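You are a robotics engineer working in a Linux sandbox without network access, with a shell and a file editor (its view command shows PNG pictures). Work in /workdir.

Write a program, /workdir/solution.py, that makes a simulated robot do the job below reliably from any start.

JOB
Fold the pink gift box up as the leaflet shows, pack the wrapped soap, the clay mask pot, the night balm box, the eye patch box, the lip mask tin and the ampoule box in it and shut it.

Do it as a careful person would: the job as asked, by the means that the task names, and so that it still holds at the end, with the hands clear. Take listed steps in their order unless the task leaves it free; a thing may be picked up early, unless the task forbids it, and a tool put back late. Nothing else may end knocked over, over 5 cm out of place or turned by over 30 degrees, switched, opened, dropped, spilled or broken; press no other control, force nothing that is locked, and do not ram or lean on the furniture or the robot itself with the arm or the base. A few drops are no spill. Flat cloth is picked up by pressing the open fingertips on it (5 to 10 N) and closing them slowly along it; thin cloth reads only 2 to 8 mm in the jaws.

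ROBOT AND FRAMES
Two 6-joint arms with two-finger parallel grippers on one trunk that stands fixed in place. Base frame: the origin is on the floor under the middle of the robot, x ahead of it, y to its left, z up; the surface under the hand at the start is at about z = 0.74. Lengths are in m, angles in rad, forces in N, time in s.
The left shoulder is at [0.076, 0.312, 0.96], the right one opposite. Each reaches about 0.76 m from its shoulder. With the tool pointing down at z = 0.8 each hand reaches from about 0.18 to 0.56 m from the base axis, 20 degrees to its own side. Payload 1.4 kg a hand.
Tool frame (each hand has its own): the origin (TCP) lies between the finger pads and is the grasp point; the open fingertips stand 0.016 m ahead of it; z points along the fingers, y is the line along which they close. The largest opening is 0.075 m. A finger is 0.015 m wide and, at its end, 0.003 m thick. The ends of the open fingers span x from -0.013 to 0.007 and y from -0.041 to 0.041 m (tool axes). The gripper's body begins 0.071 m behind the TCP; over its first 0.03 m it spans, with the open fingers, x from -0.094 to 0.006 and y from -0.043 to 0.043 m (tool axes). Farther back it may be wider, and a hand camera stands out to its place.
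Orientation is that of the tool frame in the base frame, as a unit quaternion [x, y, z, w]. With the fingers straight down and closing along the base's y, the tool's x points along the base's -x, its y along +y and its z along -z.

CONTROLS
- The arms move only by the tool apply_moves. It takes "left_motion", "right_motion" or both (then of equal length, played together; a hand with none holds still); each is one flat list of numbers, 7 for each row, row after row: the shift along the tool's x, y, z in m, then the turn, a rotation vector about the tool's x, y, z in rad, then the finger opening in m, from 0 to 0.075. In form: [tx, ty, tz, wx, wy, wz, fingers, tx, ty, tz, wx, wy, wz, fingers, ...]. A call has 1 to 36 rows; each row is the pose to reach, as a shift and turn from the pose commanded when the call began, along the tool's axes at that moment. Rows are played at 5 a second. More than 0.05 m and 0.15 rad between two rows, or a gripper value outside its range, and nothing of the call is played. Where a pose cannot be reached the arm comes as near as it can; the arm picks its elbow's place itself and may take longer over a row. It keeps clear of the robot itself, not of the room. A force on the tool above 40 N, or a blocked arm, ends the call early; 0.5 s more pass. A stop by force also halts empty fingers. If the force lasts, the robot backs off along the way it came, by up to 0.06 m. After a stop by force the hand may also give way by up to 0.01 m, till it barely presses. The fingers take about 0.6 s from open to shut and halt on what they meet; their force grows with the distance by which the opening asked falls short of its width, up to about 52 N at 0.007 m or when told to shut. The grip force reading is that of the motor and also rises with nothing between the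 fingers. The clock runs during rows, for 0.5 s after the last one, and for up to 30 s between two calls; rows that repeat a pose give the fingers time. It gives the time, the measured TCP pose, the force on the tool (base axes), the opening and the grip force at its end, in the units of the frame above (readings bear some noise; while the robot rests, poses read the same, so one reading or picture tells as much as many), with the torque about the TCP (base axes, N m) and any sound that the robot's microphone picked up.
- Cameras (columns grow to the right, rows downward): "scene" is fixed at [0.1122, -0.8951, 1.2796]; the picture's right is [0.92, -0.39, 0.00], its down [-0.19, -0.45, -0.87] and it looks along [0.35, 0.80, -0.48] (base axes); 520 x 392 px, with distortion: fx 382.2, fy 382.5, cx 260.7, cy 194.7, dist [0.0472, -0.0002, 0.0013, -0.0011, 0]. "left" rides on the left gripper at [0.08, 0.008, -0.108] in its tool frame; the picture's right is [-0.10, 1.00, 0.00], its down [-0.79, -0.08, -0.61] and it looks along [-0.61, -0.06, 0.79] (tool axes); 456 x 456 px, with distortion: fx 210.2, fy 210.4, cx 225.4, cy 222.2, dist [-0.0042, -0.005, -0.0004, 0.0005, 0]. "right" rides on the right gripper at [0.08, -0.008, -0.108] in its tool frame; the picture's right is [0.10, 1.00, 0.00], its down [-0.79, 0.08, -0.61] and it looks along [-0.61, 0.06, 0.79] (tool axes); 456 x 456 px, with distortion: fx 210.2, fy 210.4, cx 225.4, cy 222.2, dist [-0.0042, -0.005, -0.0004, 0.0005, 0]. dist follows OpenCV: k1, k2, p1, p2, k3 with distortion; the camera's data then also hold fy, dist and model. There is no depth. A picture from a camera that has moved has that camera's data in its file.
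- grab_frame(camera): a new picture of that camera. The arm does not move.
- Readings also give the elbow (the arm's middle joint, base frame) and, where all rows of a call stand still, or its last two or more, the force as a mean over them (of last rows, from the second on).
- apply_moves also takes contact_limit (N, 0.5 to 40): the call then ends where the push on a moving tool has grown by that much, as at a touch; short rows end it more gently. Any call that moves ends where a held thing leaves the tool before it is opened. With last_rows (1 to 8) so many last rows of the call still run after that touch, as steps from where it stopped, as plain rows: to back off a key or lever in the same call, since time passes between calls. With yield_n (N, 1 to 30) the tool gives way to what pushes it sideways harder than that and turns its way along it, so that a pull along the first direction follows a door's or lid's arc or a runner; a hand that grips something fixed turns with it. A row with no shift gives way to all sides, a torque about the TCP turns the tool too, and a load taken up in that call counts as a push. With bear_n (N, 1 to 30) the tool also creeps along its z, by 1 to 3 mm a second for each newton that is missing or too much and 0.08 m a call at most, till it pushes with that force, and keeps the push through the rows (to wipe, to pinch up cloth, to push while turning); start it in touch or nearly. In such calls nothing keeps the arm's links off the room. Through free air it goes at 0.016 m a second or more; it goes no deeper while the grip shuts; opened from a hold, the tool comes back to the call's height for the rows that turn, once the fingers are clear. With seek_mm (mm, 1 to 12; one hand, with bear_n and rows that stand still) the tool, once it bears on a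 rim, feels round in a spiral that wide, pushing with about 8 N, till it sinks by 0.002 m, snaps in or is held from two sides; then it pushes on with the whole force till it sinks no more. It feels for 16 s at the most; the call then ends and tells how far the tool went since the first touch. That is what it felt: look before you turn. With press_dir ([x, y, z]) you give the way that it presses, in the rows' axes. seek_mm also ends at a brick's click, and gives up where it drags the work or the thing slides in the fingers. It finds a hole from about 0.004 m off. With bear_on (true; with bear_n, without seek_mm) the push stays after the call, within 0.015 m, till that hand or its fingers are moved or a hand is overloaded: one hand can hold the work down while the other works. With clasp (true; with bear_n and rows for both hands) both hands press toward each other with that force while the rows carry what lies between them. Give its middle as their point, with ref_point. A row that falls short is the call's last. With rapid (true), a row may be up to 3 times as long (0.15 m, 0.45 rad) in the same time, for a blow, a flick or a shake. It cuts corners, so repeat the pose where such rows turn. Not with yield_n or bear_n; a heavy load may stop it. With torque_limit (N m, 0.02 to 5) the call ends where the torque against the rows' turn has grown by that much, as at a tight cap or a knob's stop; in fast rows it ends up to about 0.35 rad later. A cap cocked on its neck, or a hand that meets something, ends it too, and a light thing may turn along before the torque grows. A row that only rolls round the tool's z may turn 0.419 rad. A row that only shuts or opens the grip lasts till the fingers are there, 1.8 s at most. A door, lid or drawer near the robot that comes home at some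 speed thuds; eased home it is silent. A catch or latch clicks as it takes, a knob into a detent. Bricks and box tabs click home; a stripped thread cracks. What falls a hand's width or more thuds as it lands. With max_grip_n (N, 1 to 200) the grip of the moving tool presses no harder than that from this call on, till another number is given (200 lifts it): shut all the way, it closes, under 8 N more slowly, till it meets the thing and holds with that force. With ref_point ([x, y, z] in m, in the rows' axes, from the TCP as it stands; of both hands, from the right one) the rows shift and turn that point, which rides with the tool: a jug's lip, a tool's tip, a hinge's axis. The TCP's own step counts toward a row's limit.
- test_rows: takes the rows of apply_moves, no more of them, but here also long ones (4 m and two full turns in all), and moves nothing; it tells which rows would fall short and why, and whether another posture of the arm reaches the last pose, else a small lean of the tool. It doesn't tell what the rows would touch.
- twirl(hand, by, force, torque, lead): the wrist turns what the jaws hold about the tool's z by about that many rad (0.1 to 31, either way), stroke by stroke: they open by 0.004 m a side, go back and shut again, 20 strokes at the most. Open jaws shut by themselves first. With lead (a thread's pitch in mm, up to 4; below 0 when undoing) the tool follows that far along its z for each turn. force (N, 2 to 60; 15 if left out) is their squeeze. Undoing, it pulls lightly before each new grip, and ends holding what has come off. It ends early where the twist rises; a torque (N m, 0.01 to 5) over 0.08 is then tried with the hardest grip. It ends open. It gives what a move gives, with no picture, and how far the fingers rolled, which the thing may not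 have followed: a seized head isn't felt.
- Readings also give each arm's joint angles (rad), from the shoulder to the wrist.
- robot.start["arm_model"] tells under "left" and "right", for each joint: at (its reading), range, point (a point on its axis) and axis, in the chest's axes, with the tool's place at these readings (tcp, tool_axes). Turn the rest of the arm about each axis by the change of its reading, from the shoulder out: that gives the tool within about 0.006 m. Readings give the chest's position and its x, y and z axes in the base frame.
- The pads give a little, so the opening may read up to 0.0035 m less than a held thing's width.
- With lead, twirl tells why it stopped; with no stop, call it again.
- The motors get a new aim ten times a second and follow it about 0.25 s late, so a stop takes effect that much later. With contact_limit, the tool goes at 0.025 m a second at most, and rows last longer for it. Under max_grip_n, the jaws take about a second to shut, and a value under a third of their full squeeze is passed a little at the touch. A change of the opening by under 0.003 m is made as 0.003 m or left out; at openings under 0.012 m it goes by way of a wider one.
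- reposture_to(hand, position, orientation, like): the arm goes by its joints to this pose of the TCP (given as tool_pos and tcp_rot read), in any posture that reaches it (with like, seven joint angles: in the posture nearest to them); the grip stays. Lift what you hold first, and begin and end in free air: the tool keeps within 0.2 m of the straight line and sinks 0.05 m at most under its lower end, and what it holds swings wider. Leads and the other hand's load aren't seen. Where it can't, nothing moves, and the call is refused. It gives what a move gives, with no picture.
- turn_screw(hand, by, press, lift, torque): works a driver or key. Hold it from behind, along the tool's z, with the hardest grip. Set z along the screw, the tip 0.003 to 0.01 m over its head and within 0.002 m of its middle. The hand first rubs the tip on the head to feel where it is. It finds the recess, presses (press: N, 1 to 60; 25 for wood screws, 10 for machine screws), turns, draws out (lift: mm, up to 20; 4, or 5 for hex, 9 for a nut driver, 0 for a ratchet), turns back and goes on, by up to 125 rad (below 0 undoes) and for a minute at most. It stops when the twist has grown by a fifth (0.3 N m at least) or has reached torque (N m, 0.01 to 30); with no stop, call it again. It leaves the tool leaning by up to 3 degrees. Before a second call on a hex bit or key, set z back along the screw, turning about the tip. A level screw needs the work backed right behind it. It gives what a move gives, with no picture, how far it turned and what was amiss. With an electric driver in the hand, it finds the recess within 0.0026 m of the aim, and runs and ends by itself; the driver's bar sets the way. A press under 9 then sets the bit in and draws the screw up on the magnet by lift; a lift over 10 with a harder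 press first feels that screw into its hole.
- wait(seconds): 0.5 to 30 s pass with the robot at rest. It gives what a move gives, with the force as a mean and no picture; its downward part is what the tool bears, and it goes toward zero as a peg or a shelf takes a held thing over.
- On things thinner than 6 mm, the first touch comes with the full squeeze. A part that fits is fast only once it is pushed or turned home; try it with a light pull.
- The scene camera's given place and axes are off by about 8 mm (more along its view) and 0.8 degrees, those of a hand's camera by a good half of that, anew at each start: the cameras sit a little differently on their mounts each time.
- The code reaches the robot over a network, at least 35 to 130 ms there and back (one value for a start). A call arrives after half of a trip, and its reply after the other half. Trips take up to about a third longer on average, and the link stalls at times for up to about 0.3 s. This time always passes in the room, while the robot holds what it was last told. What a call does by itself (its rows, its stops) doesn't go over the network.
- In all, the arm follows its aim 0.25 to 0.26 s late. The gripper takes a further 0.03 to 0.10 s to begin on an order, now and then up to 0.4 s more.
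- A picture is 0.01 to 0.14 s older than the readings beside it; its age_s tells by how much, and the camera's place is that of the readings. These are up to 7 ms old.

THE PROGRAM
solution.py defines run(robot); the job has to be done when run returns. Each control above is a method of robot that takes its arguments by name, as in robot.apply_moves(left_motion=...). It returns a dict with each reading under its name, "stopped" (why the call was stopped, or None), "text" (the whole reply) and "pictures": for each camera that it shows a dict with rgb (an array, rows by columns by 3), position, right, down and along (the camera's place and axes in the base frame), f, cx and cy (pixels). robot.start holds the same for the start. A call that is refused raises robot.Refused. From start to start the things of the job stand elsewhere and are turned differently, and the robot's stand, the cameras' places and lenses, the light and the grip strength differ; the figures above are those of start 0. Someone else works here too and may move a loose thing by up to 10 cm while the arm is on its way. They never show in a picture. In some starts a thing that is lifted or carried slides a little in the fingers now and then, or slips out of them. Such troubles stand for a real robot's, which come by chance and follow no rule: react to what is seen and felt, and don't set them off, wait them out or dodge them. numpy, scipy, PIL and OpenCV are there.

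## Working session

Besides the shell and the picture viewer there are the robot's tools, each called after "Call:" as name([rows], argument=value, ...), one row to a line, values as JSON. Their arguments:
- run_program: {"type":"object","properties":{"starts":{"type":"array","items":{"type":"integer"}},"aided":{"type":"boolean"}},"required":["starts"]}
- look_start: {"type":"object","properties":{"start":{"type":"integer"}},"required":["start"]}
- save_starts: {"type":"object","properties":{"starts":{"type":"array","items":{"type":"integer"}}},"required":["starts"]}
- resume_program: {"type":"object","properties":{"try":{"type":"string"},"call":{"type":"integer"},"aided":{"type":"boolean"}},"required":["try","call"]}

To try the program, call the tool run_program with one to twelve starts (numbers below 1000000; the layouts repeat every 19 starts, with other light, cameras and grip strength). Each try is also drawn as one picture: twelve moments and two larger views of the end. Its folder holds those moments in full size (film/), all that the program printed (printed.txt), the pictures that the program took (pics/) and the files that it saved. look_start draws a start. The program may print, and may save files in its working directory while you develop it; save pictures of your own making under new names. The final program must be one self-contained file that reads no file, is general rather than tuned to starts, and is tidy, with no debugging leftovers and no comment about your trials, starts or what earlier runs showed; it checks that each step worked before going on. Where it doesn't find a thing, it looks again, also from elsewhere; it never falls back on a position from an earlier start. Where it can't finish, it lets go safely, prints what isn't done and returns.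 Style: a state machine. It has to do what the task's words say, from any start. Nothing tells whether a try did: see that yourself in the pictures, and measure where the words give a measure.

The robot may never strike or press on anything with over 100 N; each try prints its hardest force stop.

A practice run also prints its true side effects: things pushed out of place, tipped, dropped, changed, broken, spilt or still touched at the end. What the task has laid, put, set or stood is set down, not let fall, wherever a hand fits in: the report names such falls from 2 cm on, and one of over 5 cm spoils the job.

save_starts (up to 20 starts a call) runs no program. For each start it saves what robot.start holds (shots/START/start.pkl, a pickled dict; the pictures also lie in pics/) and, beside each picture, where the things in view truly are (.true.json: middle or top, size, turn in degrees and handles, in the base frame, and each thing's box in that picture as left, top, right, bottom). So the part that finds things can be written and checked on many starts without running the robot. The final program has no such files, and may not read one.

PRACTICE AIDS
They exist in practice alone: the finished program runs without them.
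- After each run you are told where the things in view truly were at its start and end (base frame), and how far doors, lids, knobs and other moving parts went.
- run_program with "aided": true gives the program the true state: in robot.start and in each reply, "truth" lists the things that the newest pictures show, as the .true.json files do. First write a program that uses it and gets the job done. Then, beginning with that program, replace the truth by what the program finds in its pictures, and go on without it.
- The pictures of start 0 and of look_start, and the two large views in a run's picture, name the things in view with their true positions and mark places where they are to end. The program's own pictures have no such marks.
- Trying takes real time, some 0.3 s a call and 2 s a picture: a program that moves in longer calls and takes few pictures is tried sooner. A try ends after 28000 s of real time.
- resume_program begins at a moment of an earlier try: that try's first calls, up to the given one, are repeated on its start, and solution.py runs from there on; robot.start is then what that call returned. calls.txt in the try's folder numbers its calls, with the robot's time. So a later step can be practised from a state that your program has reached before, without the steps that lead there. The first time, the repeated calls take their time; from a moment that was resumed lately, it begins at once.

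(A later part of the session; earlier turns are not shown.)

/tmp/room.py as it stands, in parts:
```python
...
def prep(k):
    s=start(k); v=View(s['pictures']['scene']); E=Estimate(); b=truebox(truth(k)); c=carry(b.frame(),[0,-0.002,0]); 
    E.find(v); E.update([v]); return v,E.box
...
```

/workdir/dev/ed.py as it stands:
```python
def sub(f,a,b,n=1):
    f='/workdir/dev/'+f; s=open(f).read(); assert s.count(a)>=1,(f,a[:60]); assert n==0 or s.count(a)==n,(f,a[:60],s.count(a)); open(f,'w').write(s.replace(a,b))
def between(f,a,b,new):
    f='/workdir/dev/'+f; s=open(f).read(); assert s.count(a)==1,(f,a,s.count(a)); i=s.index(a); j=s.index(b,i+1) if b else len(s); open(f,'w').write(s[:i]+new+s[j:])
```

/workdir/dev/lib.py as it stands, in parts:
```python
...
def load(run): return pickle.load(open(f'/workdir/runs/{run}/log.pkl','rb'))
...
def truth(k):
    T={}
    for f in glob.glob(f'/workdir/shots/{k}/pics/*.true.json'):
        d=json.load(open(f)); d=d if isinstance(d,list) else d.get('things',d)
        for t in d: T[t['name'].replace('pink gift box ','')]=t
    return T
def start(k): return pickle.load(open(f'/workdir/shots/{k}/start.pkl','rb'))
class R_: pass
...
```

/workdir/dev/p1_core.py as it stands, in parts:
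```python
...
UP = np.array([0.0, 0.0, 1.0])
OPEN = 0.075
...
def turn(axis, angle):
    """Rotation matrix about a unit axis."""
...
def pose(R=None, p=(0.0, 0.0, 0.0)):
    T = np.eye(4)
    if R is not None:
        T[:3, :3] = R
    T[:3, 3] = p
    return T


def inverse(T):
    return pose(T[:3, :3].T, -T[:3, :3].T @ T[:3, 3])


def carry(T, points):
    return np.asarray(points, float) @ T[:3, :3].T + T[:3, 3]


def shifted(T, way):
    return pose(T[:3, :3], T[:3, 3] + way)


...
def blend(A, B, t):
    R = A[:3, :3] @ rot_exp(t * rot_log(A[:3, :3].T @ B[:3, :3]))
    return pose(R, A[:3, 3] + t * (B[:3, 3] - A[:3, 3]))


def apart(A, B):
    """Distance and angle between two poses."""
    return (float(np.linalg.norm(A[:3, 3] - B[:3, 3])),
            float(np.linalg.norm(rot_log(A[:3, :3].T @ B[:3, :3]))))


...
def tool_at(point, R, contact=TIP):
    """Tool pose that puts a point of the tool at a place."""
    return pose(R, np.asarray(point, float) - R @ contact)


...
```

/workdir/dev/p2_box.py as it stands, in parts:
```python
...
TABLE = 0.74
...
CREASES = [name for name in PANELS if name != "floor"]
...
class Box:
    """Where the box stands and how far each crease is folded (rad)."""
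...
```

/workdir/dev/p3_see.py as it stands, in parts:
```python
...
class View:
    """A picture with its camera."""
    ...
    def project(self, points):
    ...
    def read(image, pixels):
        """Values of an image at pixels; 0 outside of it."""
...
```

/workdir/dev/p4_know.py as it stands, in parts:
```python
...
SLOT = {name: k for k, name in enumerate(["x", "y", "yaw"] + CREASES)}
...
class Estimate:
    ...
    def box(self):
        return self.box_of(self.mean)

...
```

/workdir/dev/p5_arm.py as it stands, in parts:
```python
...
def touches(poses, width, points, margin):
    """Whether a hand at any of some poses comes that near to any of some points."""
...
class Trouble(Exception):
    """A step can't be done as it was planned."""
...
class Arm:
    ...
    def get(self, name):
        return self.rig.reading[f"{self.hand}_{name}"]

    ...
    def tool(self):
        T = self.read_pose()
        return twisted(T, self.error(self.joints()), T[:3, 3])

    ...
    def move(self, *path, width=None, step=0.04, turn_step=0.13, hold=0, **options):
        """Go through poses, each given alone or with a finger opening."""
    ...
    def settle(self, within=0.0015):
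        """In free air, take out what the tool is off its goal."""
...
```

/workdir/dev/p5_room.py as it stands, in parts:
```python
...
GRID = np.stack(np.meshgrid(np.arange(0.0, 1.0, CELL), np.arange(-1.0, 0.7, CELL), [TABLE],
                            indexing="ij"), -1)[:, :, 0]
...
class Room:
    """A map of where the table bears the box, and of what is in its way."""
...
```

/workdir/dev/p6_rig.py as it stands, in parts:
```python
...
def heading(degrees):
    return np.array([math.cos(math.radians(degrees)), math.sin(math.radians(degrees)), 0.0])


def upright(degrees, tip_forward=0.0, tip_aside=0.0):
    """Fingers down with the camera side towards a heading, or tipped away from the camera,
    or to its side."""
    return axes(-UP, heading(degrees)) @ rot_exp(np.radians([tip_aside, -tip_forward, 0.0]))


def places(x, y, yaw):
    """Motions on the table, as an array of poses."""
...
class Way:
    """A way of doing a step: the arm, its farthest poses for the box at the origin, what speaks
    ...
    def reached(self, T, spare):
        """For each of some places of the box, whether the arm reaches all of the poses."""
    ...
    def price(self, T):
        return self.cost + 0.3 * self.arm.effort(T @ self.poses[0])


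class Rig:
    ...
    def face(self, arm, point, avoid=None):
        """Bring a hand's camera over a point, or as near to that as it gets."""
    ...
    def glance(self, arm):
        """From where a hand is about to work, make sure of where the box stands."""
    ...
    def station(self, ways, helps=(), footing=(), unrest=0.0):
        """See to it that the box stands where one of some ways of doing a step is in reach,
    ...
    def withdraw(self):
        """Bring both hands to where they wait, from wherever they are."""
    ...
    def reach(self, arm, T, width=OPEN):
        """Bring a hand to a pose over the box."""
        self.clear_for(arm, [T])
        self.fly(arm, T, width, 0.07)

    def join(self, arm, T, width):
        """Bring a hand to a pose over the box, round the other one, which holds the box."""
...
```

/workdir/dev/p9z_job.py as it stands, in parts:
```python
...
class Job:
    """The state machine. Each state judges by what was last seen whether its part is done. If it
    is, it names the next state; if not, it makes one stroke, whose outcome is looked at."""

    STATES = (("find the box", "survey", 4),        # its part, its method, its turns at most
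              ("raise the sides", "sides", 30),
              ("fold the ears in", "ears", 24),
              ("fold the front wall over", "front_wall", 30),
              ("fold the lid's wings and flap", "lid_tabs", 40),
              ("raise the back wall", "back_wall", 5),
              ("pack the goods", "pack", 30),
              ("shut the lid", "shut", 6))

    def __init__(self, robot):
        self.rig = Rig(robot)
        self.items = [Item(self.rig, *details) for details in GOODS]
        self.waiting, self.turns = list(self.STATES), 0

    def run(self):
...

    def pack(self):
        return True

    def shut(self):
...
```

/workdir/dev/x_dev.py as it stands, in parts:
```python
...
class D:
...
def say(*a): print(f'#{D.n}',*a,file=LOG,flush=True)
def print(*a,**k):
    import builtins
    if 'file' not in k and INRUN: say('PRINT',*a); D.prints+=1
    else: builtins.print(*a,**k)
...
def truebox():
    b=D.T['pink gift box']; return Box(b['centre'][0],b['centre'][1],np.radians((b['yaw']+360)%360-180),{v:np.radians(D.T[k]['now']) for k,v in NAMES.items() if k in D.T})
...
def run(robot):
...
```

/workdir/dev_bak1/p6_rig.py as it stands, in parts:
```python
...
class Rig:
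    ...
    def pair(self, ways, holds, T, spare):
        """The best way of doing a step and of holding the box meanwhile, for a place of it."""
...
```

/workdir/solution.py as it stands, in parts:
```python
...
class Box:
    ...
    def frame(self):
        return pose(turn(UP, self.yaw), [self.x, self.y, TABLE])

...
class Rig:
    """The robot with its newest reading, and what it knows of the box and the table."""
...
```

```bash
cd /workdir; cat > dev/p9_pack.py <<'EOF'


# ---------------------------------------------------------------- packing

PINCH = np.array([-0.001, 0.0, 0.009])  # where the pads hold a thing, tool frame
CARRY = 0.075                           # height at which things are carried
FLOOR = TABLE + 0.0025                  # things stand about that high, on table, card or tray
INSIDE = np.array([0.087, 0.065])       # half of the floor that the lid's wings and flap leave free
GROUNDS = [(0.12, -0.33), (0.27, -0.43), (0.38, 0.03), (0.55, 0.08)]    # table, tray, card, shade
GOODS = (("lip mask tin", (42, 42, 18), (0.95, 0.08), (0, 32)),     # size, tint, place in the box
         ("eye patch box", (56, 44, 20), (-0.32, 0.45), (55, -29)),
         ("clay mask pot", (46, 46, 22), (-0.06, -0.09), (-56, 33)),
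         ("wrapped soap", (60, 42, 22), (0.21, -1.05), (-55, -30)),
         ("night balm box", (46, 46, 22), (0.28, 0.45), (56, 33)),
         ("ampoule box", (60, 34, 18), (-0.45, -0.45), (0, -30)))


class Item:
    """A thing to pack. Its poses are those of the middle of its bottom."""

    def __init__(self, rig, name, size, tint, slot):
        self.rig, self.name, self.size, self.tint = rig, name, np.array(size) / 1000, tint
        self.slot, self.is_round = np.array(slot) / 1000, name.endswith(("tin", "pot"))
        self.period = 15 if self.is_round else 90 if size[0] == size[1] else 180    # of its looks
        self.spot = self.seat = None        # where it was last seen: outside, or in the box
        self.lost, self.packed, self.misses = True, False, 0
        corners = np.array([[1, 1, 0], [-1, 1, 0], [-1, -1, 0], [1, -1, 0]])
        ring = ([heading(a) for a in range(0, 360, 12)] if self.is_round
                else np.linspace(corners, np.roll(corners, 1, 0), 10).reshape(-1, 3))
        self.rim = (np.array(ring) / 2 + UP) * self.size
        self.skin = np.vstack([self.rim, self.rim * [1, 1, 0]])

    @property
    def place(self):
        return self.spot if self.seat is None else self.rig.place @ self.seat

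    @place.setter
    def place(self, T):
        seat = inverse(self.rig.place) @ T
        self.spot, self.seat = (None, seat) if (np.abs(seat[:2, 3]) < INSIDE).all() else (T, None)
        self.lost = False

    def votes(self, view):
        """For each pixel, from 1 where it has this thing's tint to -1 where it has another."""
        off = {tint: np.hypot(*np.moveaxis(view.tint - np.float32(tint), -1, 0))
               for tint in GROUNDS + [tint for _, _, tint, _ in GOODS]}
        own = off.pop(self.tint)
        votes = np.clip((np.min([*off.values()], 0) - own) / 0.12 + 0.3, -1, 1)
        return np.where((view.light < 3.3) & (np.hypot(*self.tint) < 0.2), -1, votes) * view.free

    def sight(self, view):
        """Where a picture shows it, or None. All of its top has its tint, and nothing round it."""
        votes, room = self.votes(view), self.rig.room
        tinted, other = np.maximum(votes, 0), np.minimum(votes, 0)
        flat = view.read(votes + 1, view.project(GRID + self.size[2] * UP)) - 1
        score = 2 * cv2.blur(flat, (7, 7)) - cv2.blur(flat, (17, 17))
        score -= 9 * ((room.inside < 0.01) | (room.leaflet < 0.01))
        if not self.lost:
            score -= 10 * np.maximum(np.linalg.norm(GRID - self.place[:3, 3], axis=-1) - 0.11, 0)
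        first = GRID[np.unravel_index(np.argmax(score), score.shape)]

        def outline(state, points):
            pixels = view.project(carry(places(*state), points + FLOOR * UP))
            return cv2.convexHull(np.int32(8 * np.clip(pixels, -200, 700)))

        def within(state, points, image):
            mask = cv2.fillConvexPoly(np.zeros(image.shape, np.uint8), outline(state, points), 1,
                                      shift=3)
            return cv2.mean(image, mask)[0] * cv2.countNonZero(mask)

        def merit(state):
            return within(state, self.skin, tinted) + within(state, self.rim, other)

        def climb(state, steps, moves):
            for step in steps:
                for _ in range(8):
                    state, before = max(state + step * np.vstack([0 * state, moves, -moves]),
                                        key=merit), state
                    if (state == before).all():
                        break
            return state
        moves = np.diag([1, 1, 30 * (not self.is_round)])
        yaw = 0.0 if self.lost else math.atan2(*self.place[1::-1, 0])
        turns = sorted(np.radians(np.arange(-72, 91, 18)), key=abs)[:self.period // 18 or 1]
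        state = max((climb(np.r_[first[:2], yaw + by], (0.005, 0.002), moves[:2]) for by in turns),
                    key=merit)
        state = climb(state, (0.002, 0.001, 0.0005), moves)
        shown = within(state, self.rim, view.free)
        if (shown > 0.6 * cv2.contourArea(outline(state, self.rim)) / 64 + 10
                and within(state, self.rim, votes) > 0.4 * shown
                and within(state, self.skin * [1.4, 1.4, 1], tinted) < merit(state) + 0.5 * shown):
            return places(*state) @ pose(p=FLOOR * UP)
        return None

    def notice(self, view):
        """Keep where a hand's picture shows it from near by, and tell whether it does."""
        T = self.sight(view)
        if T is None or apart(T, view.pose)[0] > (0.5 if self.lost else 0.32):
            return False
        if not self.packed or apart(T, self.place)[0] < 0.03:
            self.place = T
        return True

    def grips(self):
        """The ways to take it from above; far off, the hand leans and takes its near end. Grips
        of one kind hold it alike."""
        found = []
        for degrees in range(0, 360, min(self.period, 90)):
            for pitch, near in ((0, 0), (10, 0), (20, 0), (30, 0), (37, 0), (40, 0.01), (43, 0.014)):
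                if not (near and self.is_round):
                    width = self.size[int(degrees % 180 == 0)]
                    T = tool_at(near * heading(degrees) + (0.013 + 0.0001 * pitch) * UP,
                                upright(degrees, pitch), PINCH)
                    over = shifted(T, (CARRY - 0.005) * UP + 0.0005 * pitch * heading(degrees))
                    found += [Way(arm, [T, over], 0.05 * pitch + 50 * (width - self.size[1]),
                                  width=width, kind=(arm, pitch, degrees % self.period))
                              for arm in self.rig.arms.values()]
        return found

    def best_seat(self, points):
        """Where it is to stand in the box: near its own place, clear of the walls and of some
        points of other things, or else on top of them."""
        u, v = np.meshgrid(np.arange(-0.07, 0.071, 0.002), np.arange(-0.046, 0.047, 0.002))
        middles, half = np.c_[u.ravel(), v.ravel()], self.size[1::-1] / 2
        off = np.abs(points[:, :2] - middles[:, None])
        gaps = np.linalg.norm(off, axis=-1) - half[0] if self.is_round else (off - half).max(-1)
        gap = np.minimum(gaps.min(1, initial=1), (INSIDE - half - np.abs(middles)).min(1) + 0.003)
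        cost = np.linalg.norm(middles - self.slot, axis=1) + 3 * np.maximum(0.007 - gap, 0)
        best = np.argmin(cost + (gap < 0.002))
        return pose(turn(UP, math.pi / 2), [*middles[best], FLOOR] if gap[best] >= 0.002
                    else [*self.slot, FLOOR + 0.022])


def crowding(grip, T, points, play):
    """What speaks against a grip on a thing at some place, with points of other things round it."""
    poses = [blend(*(T @ grip.poses), t) for t in (0.0, 0.25, 0.5, 1.0)]
    near = [touches(poses, min(grip.width + play, OPEN), points, margin)
            for margin in (0.0, 0.003, 0.006)]
    return np.inf if near[0] else 2.0 * near[1] + 1.0 * near[2]


class Packer:
    """Brings the goods into the box."""

    def __init__(self, rig):
        self.rig, self.items = rig, [Item(rig, *details) for details in GOODS]

    def behold(self, arm, item):
        """Look at the things from where a hand is, and tell whether one of them is seen."""
        view = self.rig.view(arm.hand)
        return {each: each.notice(view) for each in self.items}[item]

    def search(self, item):
        """Look for a thing where the scene camera shows it, where it was, and all round."""
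        rig = self.rig
        rig.withdraw()
        likely = [T[:3, 3] for T in (item.sight(rig.view("scene")), item.place) if T is not None]
        middle = np.mean([rig.place[:3, 3]] + [each.spot[:3, 3] for each in self.items
                                               if each.spot is not None], 0)
        table = GRID[::28, ::28][(rig.room.inside > 0.03)[::28, ::28]]
        table = table[np.argsort(np.linalg.norm(table - (likely or [middle])[-1], axis=1))]
        for point in [*likely, *table[table[:, 0] < 0.72][:10]]:
            arm = rig.left if point[1] > -0.15 else rig.right
            rig.face(arm, np.r_[point[:2] + rig.dice.normal(0, 0.01, 2), TABLE], arm.goal)
            if self.behold(arm, item):
                return
        raise Trouble(f"the {item.name} isn't in sight")

    def rims(self, item):
        """Points of the box and of all things but one."""
        return np.vstack([self.rig.box.rims()] + [carry(each.place, each.skin) for each in self.items
                                                  if each is not item and not each.lost])

    def plan(self, item):
        """A grip to take a thing with, and one to put it in the box at the origin, with the box
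        standing within its reach. It gives None where there is no such pair."""
        rig, grips, rims, takes = self.rig, item.grips(), self.rims(item), {}
        for grip in grips:
            if grip.reached(item.place[None], 0.0)[0]:
                takes[grip] = (grip.price(item.place) + crowding(grip, item.place, rims, 0.016)
                               + 2 * (not grip.reached(item.place[None], 0.008)[0])
                               + rig.dice.uniform(0, 1.5 * item.misses))
        takes = {grip: takes[grip] for grip in sorted(takes, key=takes.get) if takes[grip] < np.inf}
        if not takes:
            return None
        kinds = {grip.kind: takes[grip] - min(takes.values()) for grip in reversed(takes)}
        rims = carry(inverse(rig.place), rims)
        seat = item.best_seat(rims[(np.abs(rims[:, :2]) < INSIDE).all(1) & (rims[:, 2] < FLOOR + 0.025)])
        puts = [Way(grip.arm, seat @ grip.poses, kind=grip.kind, width=grip.width, seat=seat,
                    cost=grip.cost + crowding(grip, seat, rims, 0.004) + min(kinds.get(grip.kind, 6), 6))
                for grip in grips]
        before = rig.place
        team = rig.station([put for put in puts if put.cost < np.inf])
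        if not team or apart(before, rig.place)[0] > 0:
            return None
        put = team[0]
        if put.kind in kinds:
            return next(grip for grip in takes if grip.kind == put.kind), put
        return self.layover(item, takes, [grip for grip in grips if grip.kind == put.kind])

    def layover(self, item, takes, later):
        """A grip, and a free place where it leaves a thing within the reach of some later grips."""
        rims = self.rims(item)
        spots = self.rig.room.spots(rims)
        spots = spots[np.any([grip.reached(spots, 0.012) for grip in later], 0)]
        spots = spots[np.argsort(np.linalg.norm(spots[:, :3, 3] - item.place[:3, 3], axis=1))]
        for grip in takes:
            for T in spots[grip.reached(spots, 0.008)][:200]:
                if crowding(grip, T, rims, 0.03) == 0:
                    return grip, Way(grip.arm, T @ grip.poses, width=grip.width, seat=None, spot=T)
        return None

    def take(self, item, grip):
        """Lift a thing, after looking at it from over it and from close by. It gives the hand's
        poses there, or None if the thing has to be approached anew."""
        arm, opening, seen = grip.arm, min(grip.width + 0.022, OPEN), False
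        self.rig.reach(arm, item.place @ grip.poses[1], opening)
        for height in (0.4, 0.0):
            before = item.place
            seen |= self.behold(arm, item)
            shift, angle = apart(before, item.place)
            if shift > 0.025 or angle > 0.35 or not (seen or height):
                item.lost, item.misses = not seen, item.misses + 1
                return arm.move(before @ grip.poses[1])
            T, over = item.place @ grip.poses
            arm.move(blend(T, over, height), step=0.012 + 0.03 * height, hold=1)
            arm.settle(0.0015 if height else 0.004)
        arm.move(width=0, hold=2, max_grip_n=10)
        if abs(arm.get("gripper_width") - grip.width + 0.001) > 0.005:
            item.misses += 1
            arm.move(width=opening, hold=2, max_grip_n=200)
            return arm.move(over)
        arm.move(blend(T, over, 0.3), over, step=0.02)
        return T, over

    @staticmethod
    def set_down(arm, T, over, width):
        arm.move(blend(T, over, 0.4), step=0.025, hold=1)
        arm.settle()
        arm.move(T, step=0.012, hold=1)
        if arm.tool()[2, 3] > T[2, 3] + 0.012:
            raise Trouble("something is in the way of setting down")
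        arm.move(width=width + 0.005, hold=2, max_grip_n=200)
        arm.move(blend(T, over, 0.3), over, step=0.02)

    def deliver(self, item, put):
        rig, arm = self.rig, put.arm
        rig.reach(arm, put.poses[1] if put.seat is None else rig.place @ put.poses[1], 0.0)
        if put.seat is None:
            self.set_down(arm, *put.poses, put.width)
            item.place = put.spot
        else:
            rig.glance(arm)
            self.set_down(arm, *rig.place @ put.poses, put.width)
            item.place, item.packed = rig.place @ put.seat, True
        self.behold(arm, item)

    def fetch(self, item, grip, put):
        """Carry a thing; if that fails, it is put back."""
        rig, arm, origin = self.rig, grip.arm, None
        try:
            origin = self.take(item, grip)
            if origin:
                self.deliver(item, put)
        except Trouble as trouble:
            item.misses += 1
            if origin and not isinstance(trouble, Slip) and arm.width == 0:
                rig.reach(arm, origin[1], 0.0)
                self.set_down(arm, *origin, grip.width)
            item.lost = not item.packed
            raise

    def step(self):
        """Do the next thing; it tells when all is packed."""
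        waiting = [item for item in self.items if not item.packed]
        for item in sorted(waiting, key=lambda item: (not item.lost, item.seat is None, item.misses // 3)):
            if item.lost:
                return self.search(item)
            before = self.rig.place
            plan = self.plan(item)
            if plan:
                return self.fetch(item, *plan)
            if apart(before, self.rig.place)[0] > 0:
                return False
            if item.seat is not None:
                item.packed = True
                return False
        for item in waiting:
            item.lost = True
        if waiting:
            raise Trouble(f"the {waiting[0].name} can't be brought to the box")
        return True
EOF
python3 - <<'EOF'
exec(open('/workdir/dev/ed.py').read())
sub('p9z_job.py','        self.items = [Item(self.rig, *details) for details in GOODS]\n','        self.packer = Packer(self.rig)\n')
sub('p9z_job.py','    def pack(self):\n        return True\n','    def pack(self):\n        return self.packer.step()\n')
sub('p9z_job.py','"pack", 30)','"pack", 45)')
EOF
cat > /tmp/dryp.py <<'EOF'
exec(open('/workdir/dev/lib.py').read())
PREP=pickle.load(open('/tmp/prep.pkl','rb'))
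def dry(k,at=None):
    r=R_(); r.start=start(k); job=Job(r); rig=job.rig; E=rig.estimate; out=[]; t0=time.time(); P=job.packer; TT=truth(k)
    pic,T,b=PREP[k]; v=View(pic); v.pose=T; E.place(Box(*b),0.001); rig.room=Room(v,rig.box)
    def slide(goal): out.append('>%.0f,%.0f,%.0f'%(goal[0]*100,goal[1]*100,np.degrees(goal[2]))); E.mean[:3]=goal
    rig.slide=slide
    for n in CREASES: E.mean[SLOT[n]]=np.radians({'back':40,'lid':5,'flap':45}.get(n,88))
    for it in P.items:
        t=TT[it.name]; it.place=pose(turn(UP,math.radians(t['yaw'])),[*t['centre'][:2],FLOOR])
    def fetch(item,grip,put):
        out.append(f"{item.name[:3]}{grip.arm.hand[0]}{grip.kind[1]}"+('' if put.seat is not None else '@%.0f,%.0f'%tuple(put.spot[:2,3]*100))+(f'({put.cost:.0f})' if put.seat is not None else ''))
        if put.seat is None: item.place=put.spot
        else: item.place,item.packed=rig.place@put.seat,True
    P.fetch=fetch
    try:
        for _ in range(25):
            if P.step(): break
    except Trouble as e: out.append('TROUBLE '+str(e))
    print(k,'%.0f,%.0f,%.0f'%(b[0]*100,b[1]*100,np.degrees(b[2])),' '.join(out),'%.0fs'%(time.time()-t0),flush=True)
for k in eval(sys.argv[1]): dry(k)
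EOF
(python3 /tmp/dryp.py "range(0,10)" > /tmp/o1 2>&1 & python3 /tmp/dryp.py "range(10,19)" > /tmp/o2 2>&1; wait); cat /tmp/o1 /tmp/o2
```

```text
0 42,-21,4 lipr20(2) eyel0@30,14 eyer0(0) clar30(3) wral0@42,-2 wrar0(0) nigl30@48,-2 nigr0(1) ampl20@48,-2 ampr0(0) 3s
1 41,-15,0 lipl20(2) eyel0@36,12 eyer0(0) clal20(2) >38,-10,-13 wral10(1) nigl37(5) ampl30(4) 2s
2 38,-12,-28 lipl0(0) eyel0@34,12 eyer0(0) clal0(1) wral10(1) nigl30@44,2 nigr10(2) ampl20(3) 2s
3 39,-29,19 lipr0(0) eyer20(3) clar0(1) wral0@28,8 wrar0(0) nigr30(5) ampl10@40,-8 ampr0(0) 2s
4 37,-28,-15 lipr0(0) eyer30(4) clar30(2) wral0@34,12 wrar0(0) nigl30@52,-8 nigr0(1) ampl30@48,-8 ampr0(0) 2s
5 44,-20,-4 lipr30(3) eyel0@32,12 eyer0(0) >38,-15,-4 clal10(2) wral20(3) nigl30(5) ampl30@44,2 ampr0(0) 3s
6 36,-22,1 lipr0(0) eyer30(4) clar30(3) wral0@42,0 wrar0(0) nigl37(5) ampl0@42,0 ampr0(0) 2s
7 45,-31,5 lipr0(0) eyer30(4) clar30(3) wral0@32,12 wrar0(0) nigl30@52,-8 nigr0(1) ampl20@46,-8 ampr0(0) 2s
8 49,-12,-22 lipl0@40,8 lipr0(0) eyel0@40,6 eyer10(2) clal30(2) wral30@40,8 wrar0(0) nigl40@50,4 nigr20(2) ampl40@42,6 ampr0(0) 4s
9 40,-28,-6 lipr0(0) eyer30(5) clar30(3) wral0@32,12 wrar0(1) nigl30@52,-8 nigr0(1) ampl30@48,-8 ampr0(0) 2s
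10 44,-23,-14 lipr20(2) eyel0@38,10 eyer0(0) clar37(5) wral0@38,10 wrar0(0) nigl37@50,-4 nigr0(1) ampl30@50,-4 ampr0(0) 3s
11 41,-21,13 lipr0(0) eyel0@32,12 eyer0(0) clar30(3) wral0@32,12 wrar0(0) nigl37(5) ampl20@48,-4 ampr0(0) 3s
12 40,-15,-7 lipr30(3) eyel0@34,12 eyer0(0) clal10(2) >37,-11,-7 wral10(1) nigl20(4) ampl20(3) 2s
13 45,-23,-14 lipr20(2) eyel0@36,0 eyer0(0) clar30(3) wral0@40,-2 wrar0(0) nigl30@50,-4 nigr0(1) ampl40@50,-4 ampr0(0) 3s
14 40,-10,1 lipl0(0) eyel0@34,12 eyer0(0) clal0(1) wral20(3) nigl20(2) ampl30(4) 2s
15 50,-22,-5 lipl0@48,0 lipr0(0) eyel0@42,6 eyer0(0) clal30@48,0 clar0(1) wral30@42,6 wrar0(0) nigl43@50,-4 nigr0(1) ampl43@50,-4 ampr0(0) 5s
16 39,-26,-21 lipr0(0) eyer30(4) clar20(2) wral0@32,12 wrar0(0) nigr40@50,-8 nigr10(2) ampl37@52,-8 ampr0(0) 2s
17 42,-18,0 lipr30(3) eyel0@34,12 eyer0(0) clal20(3) wral0@34,12 wrar0(0) nigl30@48,0 nigr0(1) ampl20@44,2 ampr0(0) 3s
18 32,-25,4 lipr0(0) eyer30(4) clar0(3) >35,-16,4 wral20(3) nigl20(2) ampl20@30,14 ampr0(0) 2s
```

```bash
cd /workdir; cat >> dev/x_dev.py <<'EOF'
def item_err(it):
    t=D.T.get(it.name)
    if t is None: return ''
    T=it.place; dy=(math.degrees(math.atan2(T[1,0],T[0,0]))-t['yaw']+it.period/2)%it.period-it.period/2
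    return f"{it.name[:3]} {(T[0,3]-t['centre'][0])*1000:.0f},{(T[1,3]-t['centre'][1])*1000:.0f}"+('' if it.is_round else f",{dy:.0f}")+('' if it.name in D.fresh else '?')
def item_true(it):
    t=D.T.get(it.name)
    if t is None or 'pink gift box' not in D.T: return ''
    c=carry(inverse(truebox().frame()),t['centre'])*1000+[0,2,0]
    return f"{it.name[:3]} true uvz {c.round().astype(int)} yaw {(t['yaw']-D.T['pink gift box']['yaw'])%180:.0f} tilt {t['tilt']}"
_notice=Item.notice
def _logged_notice(it,view):
    ok=_notice(it,view)
    if ok: D.seen.append(item_err(it) or it.name[:3])
    return ok
Item.notice=_logged_notice
_behold=Packer.behold
def _logged_behold(P,arm,item):
    D.seen=[]; before=[(i.place,i.lost) for i in P.items]; ok=_behold(P,arm,item)
    D.log[D.n]['behold']=(arm.hand,before,D.lastview.pose,np.packbits(D.lastview.free>0))
    say('SEE',inspect.currentframe().f_back.f_code.co_name,item.name[:3],ok,'|',' | '.join(D.seen),'||',item_true(item)); return ok
Packer.behold=_logged_behold
_view=Rig.view
def _logged_view(rig,camera):
    D.lastview=_view(rig,camera); return D.lastview
Rig.view=_logged_view
_fetch=Packer.fetch
def _logged_fetch(P,item,grip,put):
    say('FETCH',item.name,grip.arm.hand,grip.kind[1:],f'w{grip.width*1000:.0f}','seat %.0f %.0f %.0f'%tuple((put.seat[:3,3]-[0,0,FLOOR])*1000) if put.seat is not None else 'spot %.2f %.2f'%tuple(put.spot[:2,3]),f'{put.cost:.1f}')
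    return _fetch(P,item,grip,put)
Packer.fetch=_logged_fetch
EOF
cat dev/y.sh dev/seq.sh dev/at.sh; cat > /tmp/e.py <<'EOF'
MAXT=700
def main(job):
    job.waiting=[s for s in Job.STATES if s[1] in('survey','pack')]
    job.run()
EOF
dev/y.sh < /tmp/e.py; python3 -c "import ast;ast.parse(open('/workdir/solution.py').read())"
```

```text
#!/bin/bash
# usage: y.sh < experiment  (all tidy parts + harness + main(rig))
cd /workdir; cat dev/p[1-9]*_*.py dev/x_dev.py - > solution.py; python3 -m py_compile solution.py
#!/bin/bash
# seq.sh RUN : one line per start: strokes with the true outcome
python3 - "$1" <<'PY'
import sys,glob,re
for d in sorted(glob.glob('/workdir/runs/'+sys.argv[1]+'*')):
    o=[];cur=None
    for l in open(d+'/log.txt'):
        w=l.split()
        if len(w)<2 or not w[0].startswith('#'): continue
        if w[1]=='STROKE':
            m=re.match(r"\S+ STROKE (\w+) \[(.*?)\]",l); names=[''.join(x[0] for x in n.split()) if ' ' in n else n for n in re.findall(r"'(.*?)'",m[2])]
            if cur is None: cur=(m[1],names); o.append(m[1][:3]+':'+names[0][:4])
        elif w[1]=='LOOK' and cur:
            v=[re.search(r' '+n+r' (\S+)',l) for n in cur[1]]; o[-1]+='='+','.join(x[1].split('/')[-1].strip('?') if x else '0' for x in v)+('!' if w[2]=='BAD' else ''); cur=None
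        elif w[1]=='SLIDE': o.append('>')
        elif w[1]=='TURN' and w[3]=='0': o.append(f'|{w[0]} {w[4]}')
        elif w[1]=='PRINT': o.append('<'+w[0]+' '+l.split(': ',1)[-1].strip()[:42]+'>')
        elif w[1] in('CRASH','END','NOROOM'): o.append(' '.join(w[:3]))
        elif w[1]=='SOUND': o.append('~'+w[2][:5])
    r=[]
    for x in o:
        if r and r[-1][0]==x: r[-1][1]+=1
        else: r.append([x,1])
    print(d.split('/')[-1],' '.join(x+(f'*{n}' if n>1 else '') for x,n in r))
PY
#!/bin/bash
# at.sh RUN FROM TO [regex]: the log between two calls
awk -v a=$2 -v b=$3 '{n=substr($1,2)+0} n>=a&&n<=b' /workdir/runs/$1/log.txt | sed -e 's/np\.\(int\|float\)64//g' -e 's/<perform//; s/<play//; s/ tip / /; s/\[ */[/g; s/  */ /g' -e 's/(the readings.*//' | grep -E "${4:-.}" | cut -c1-${W:-150}
```

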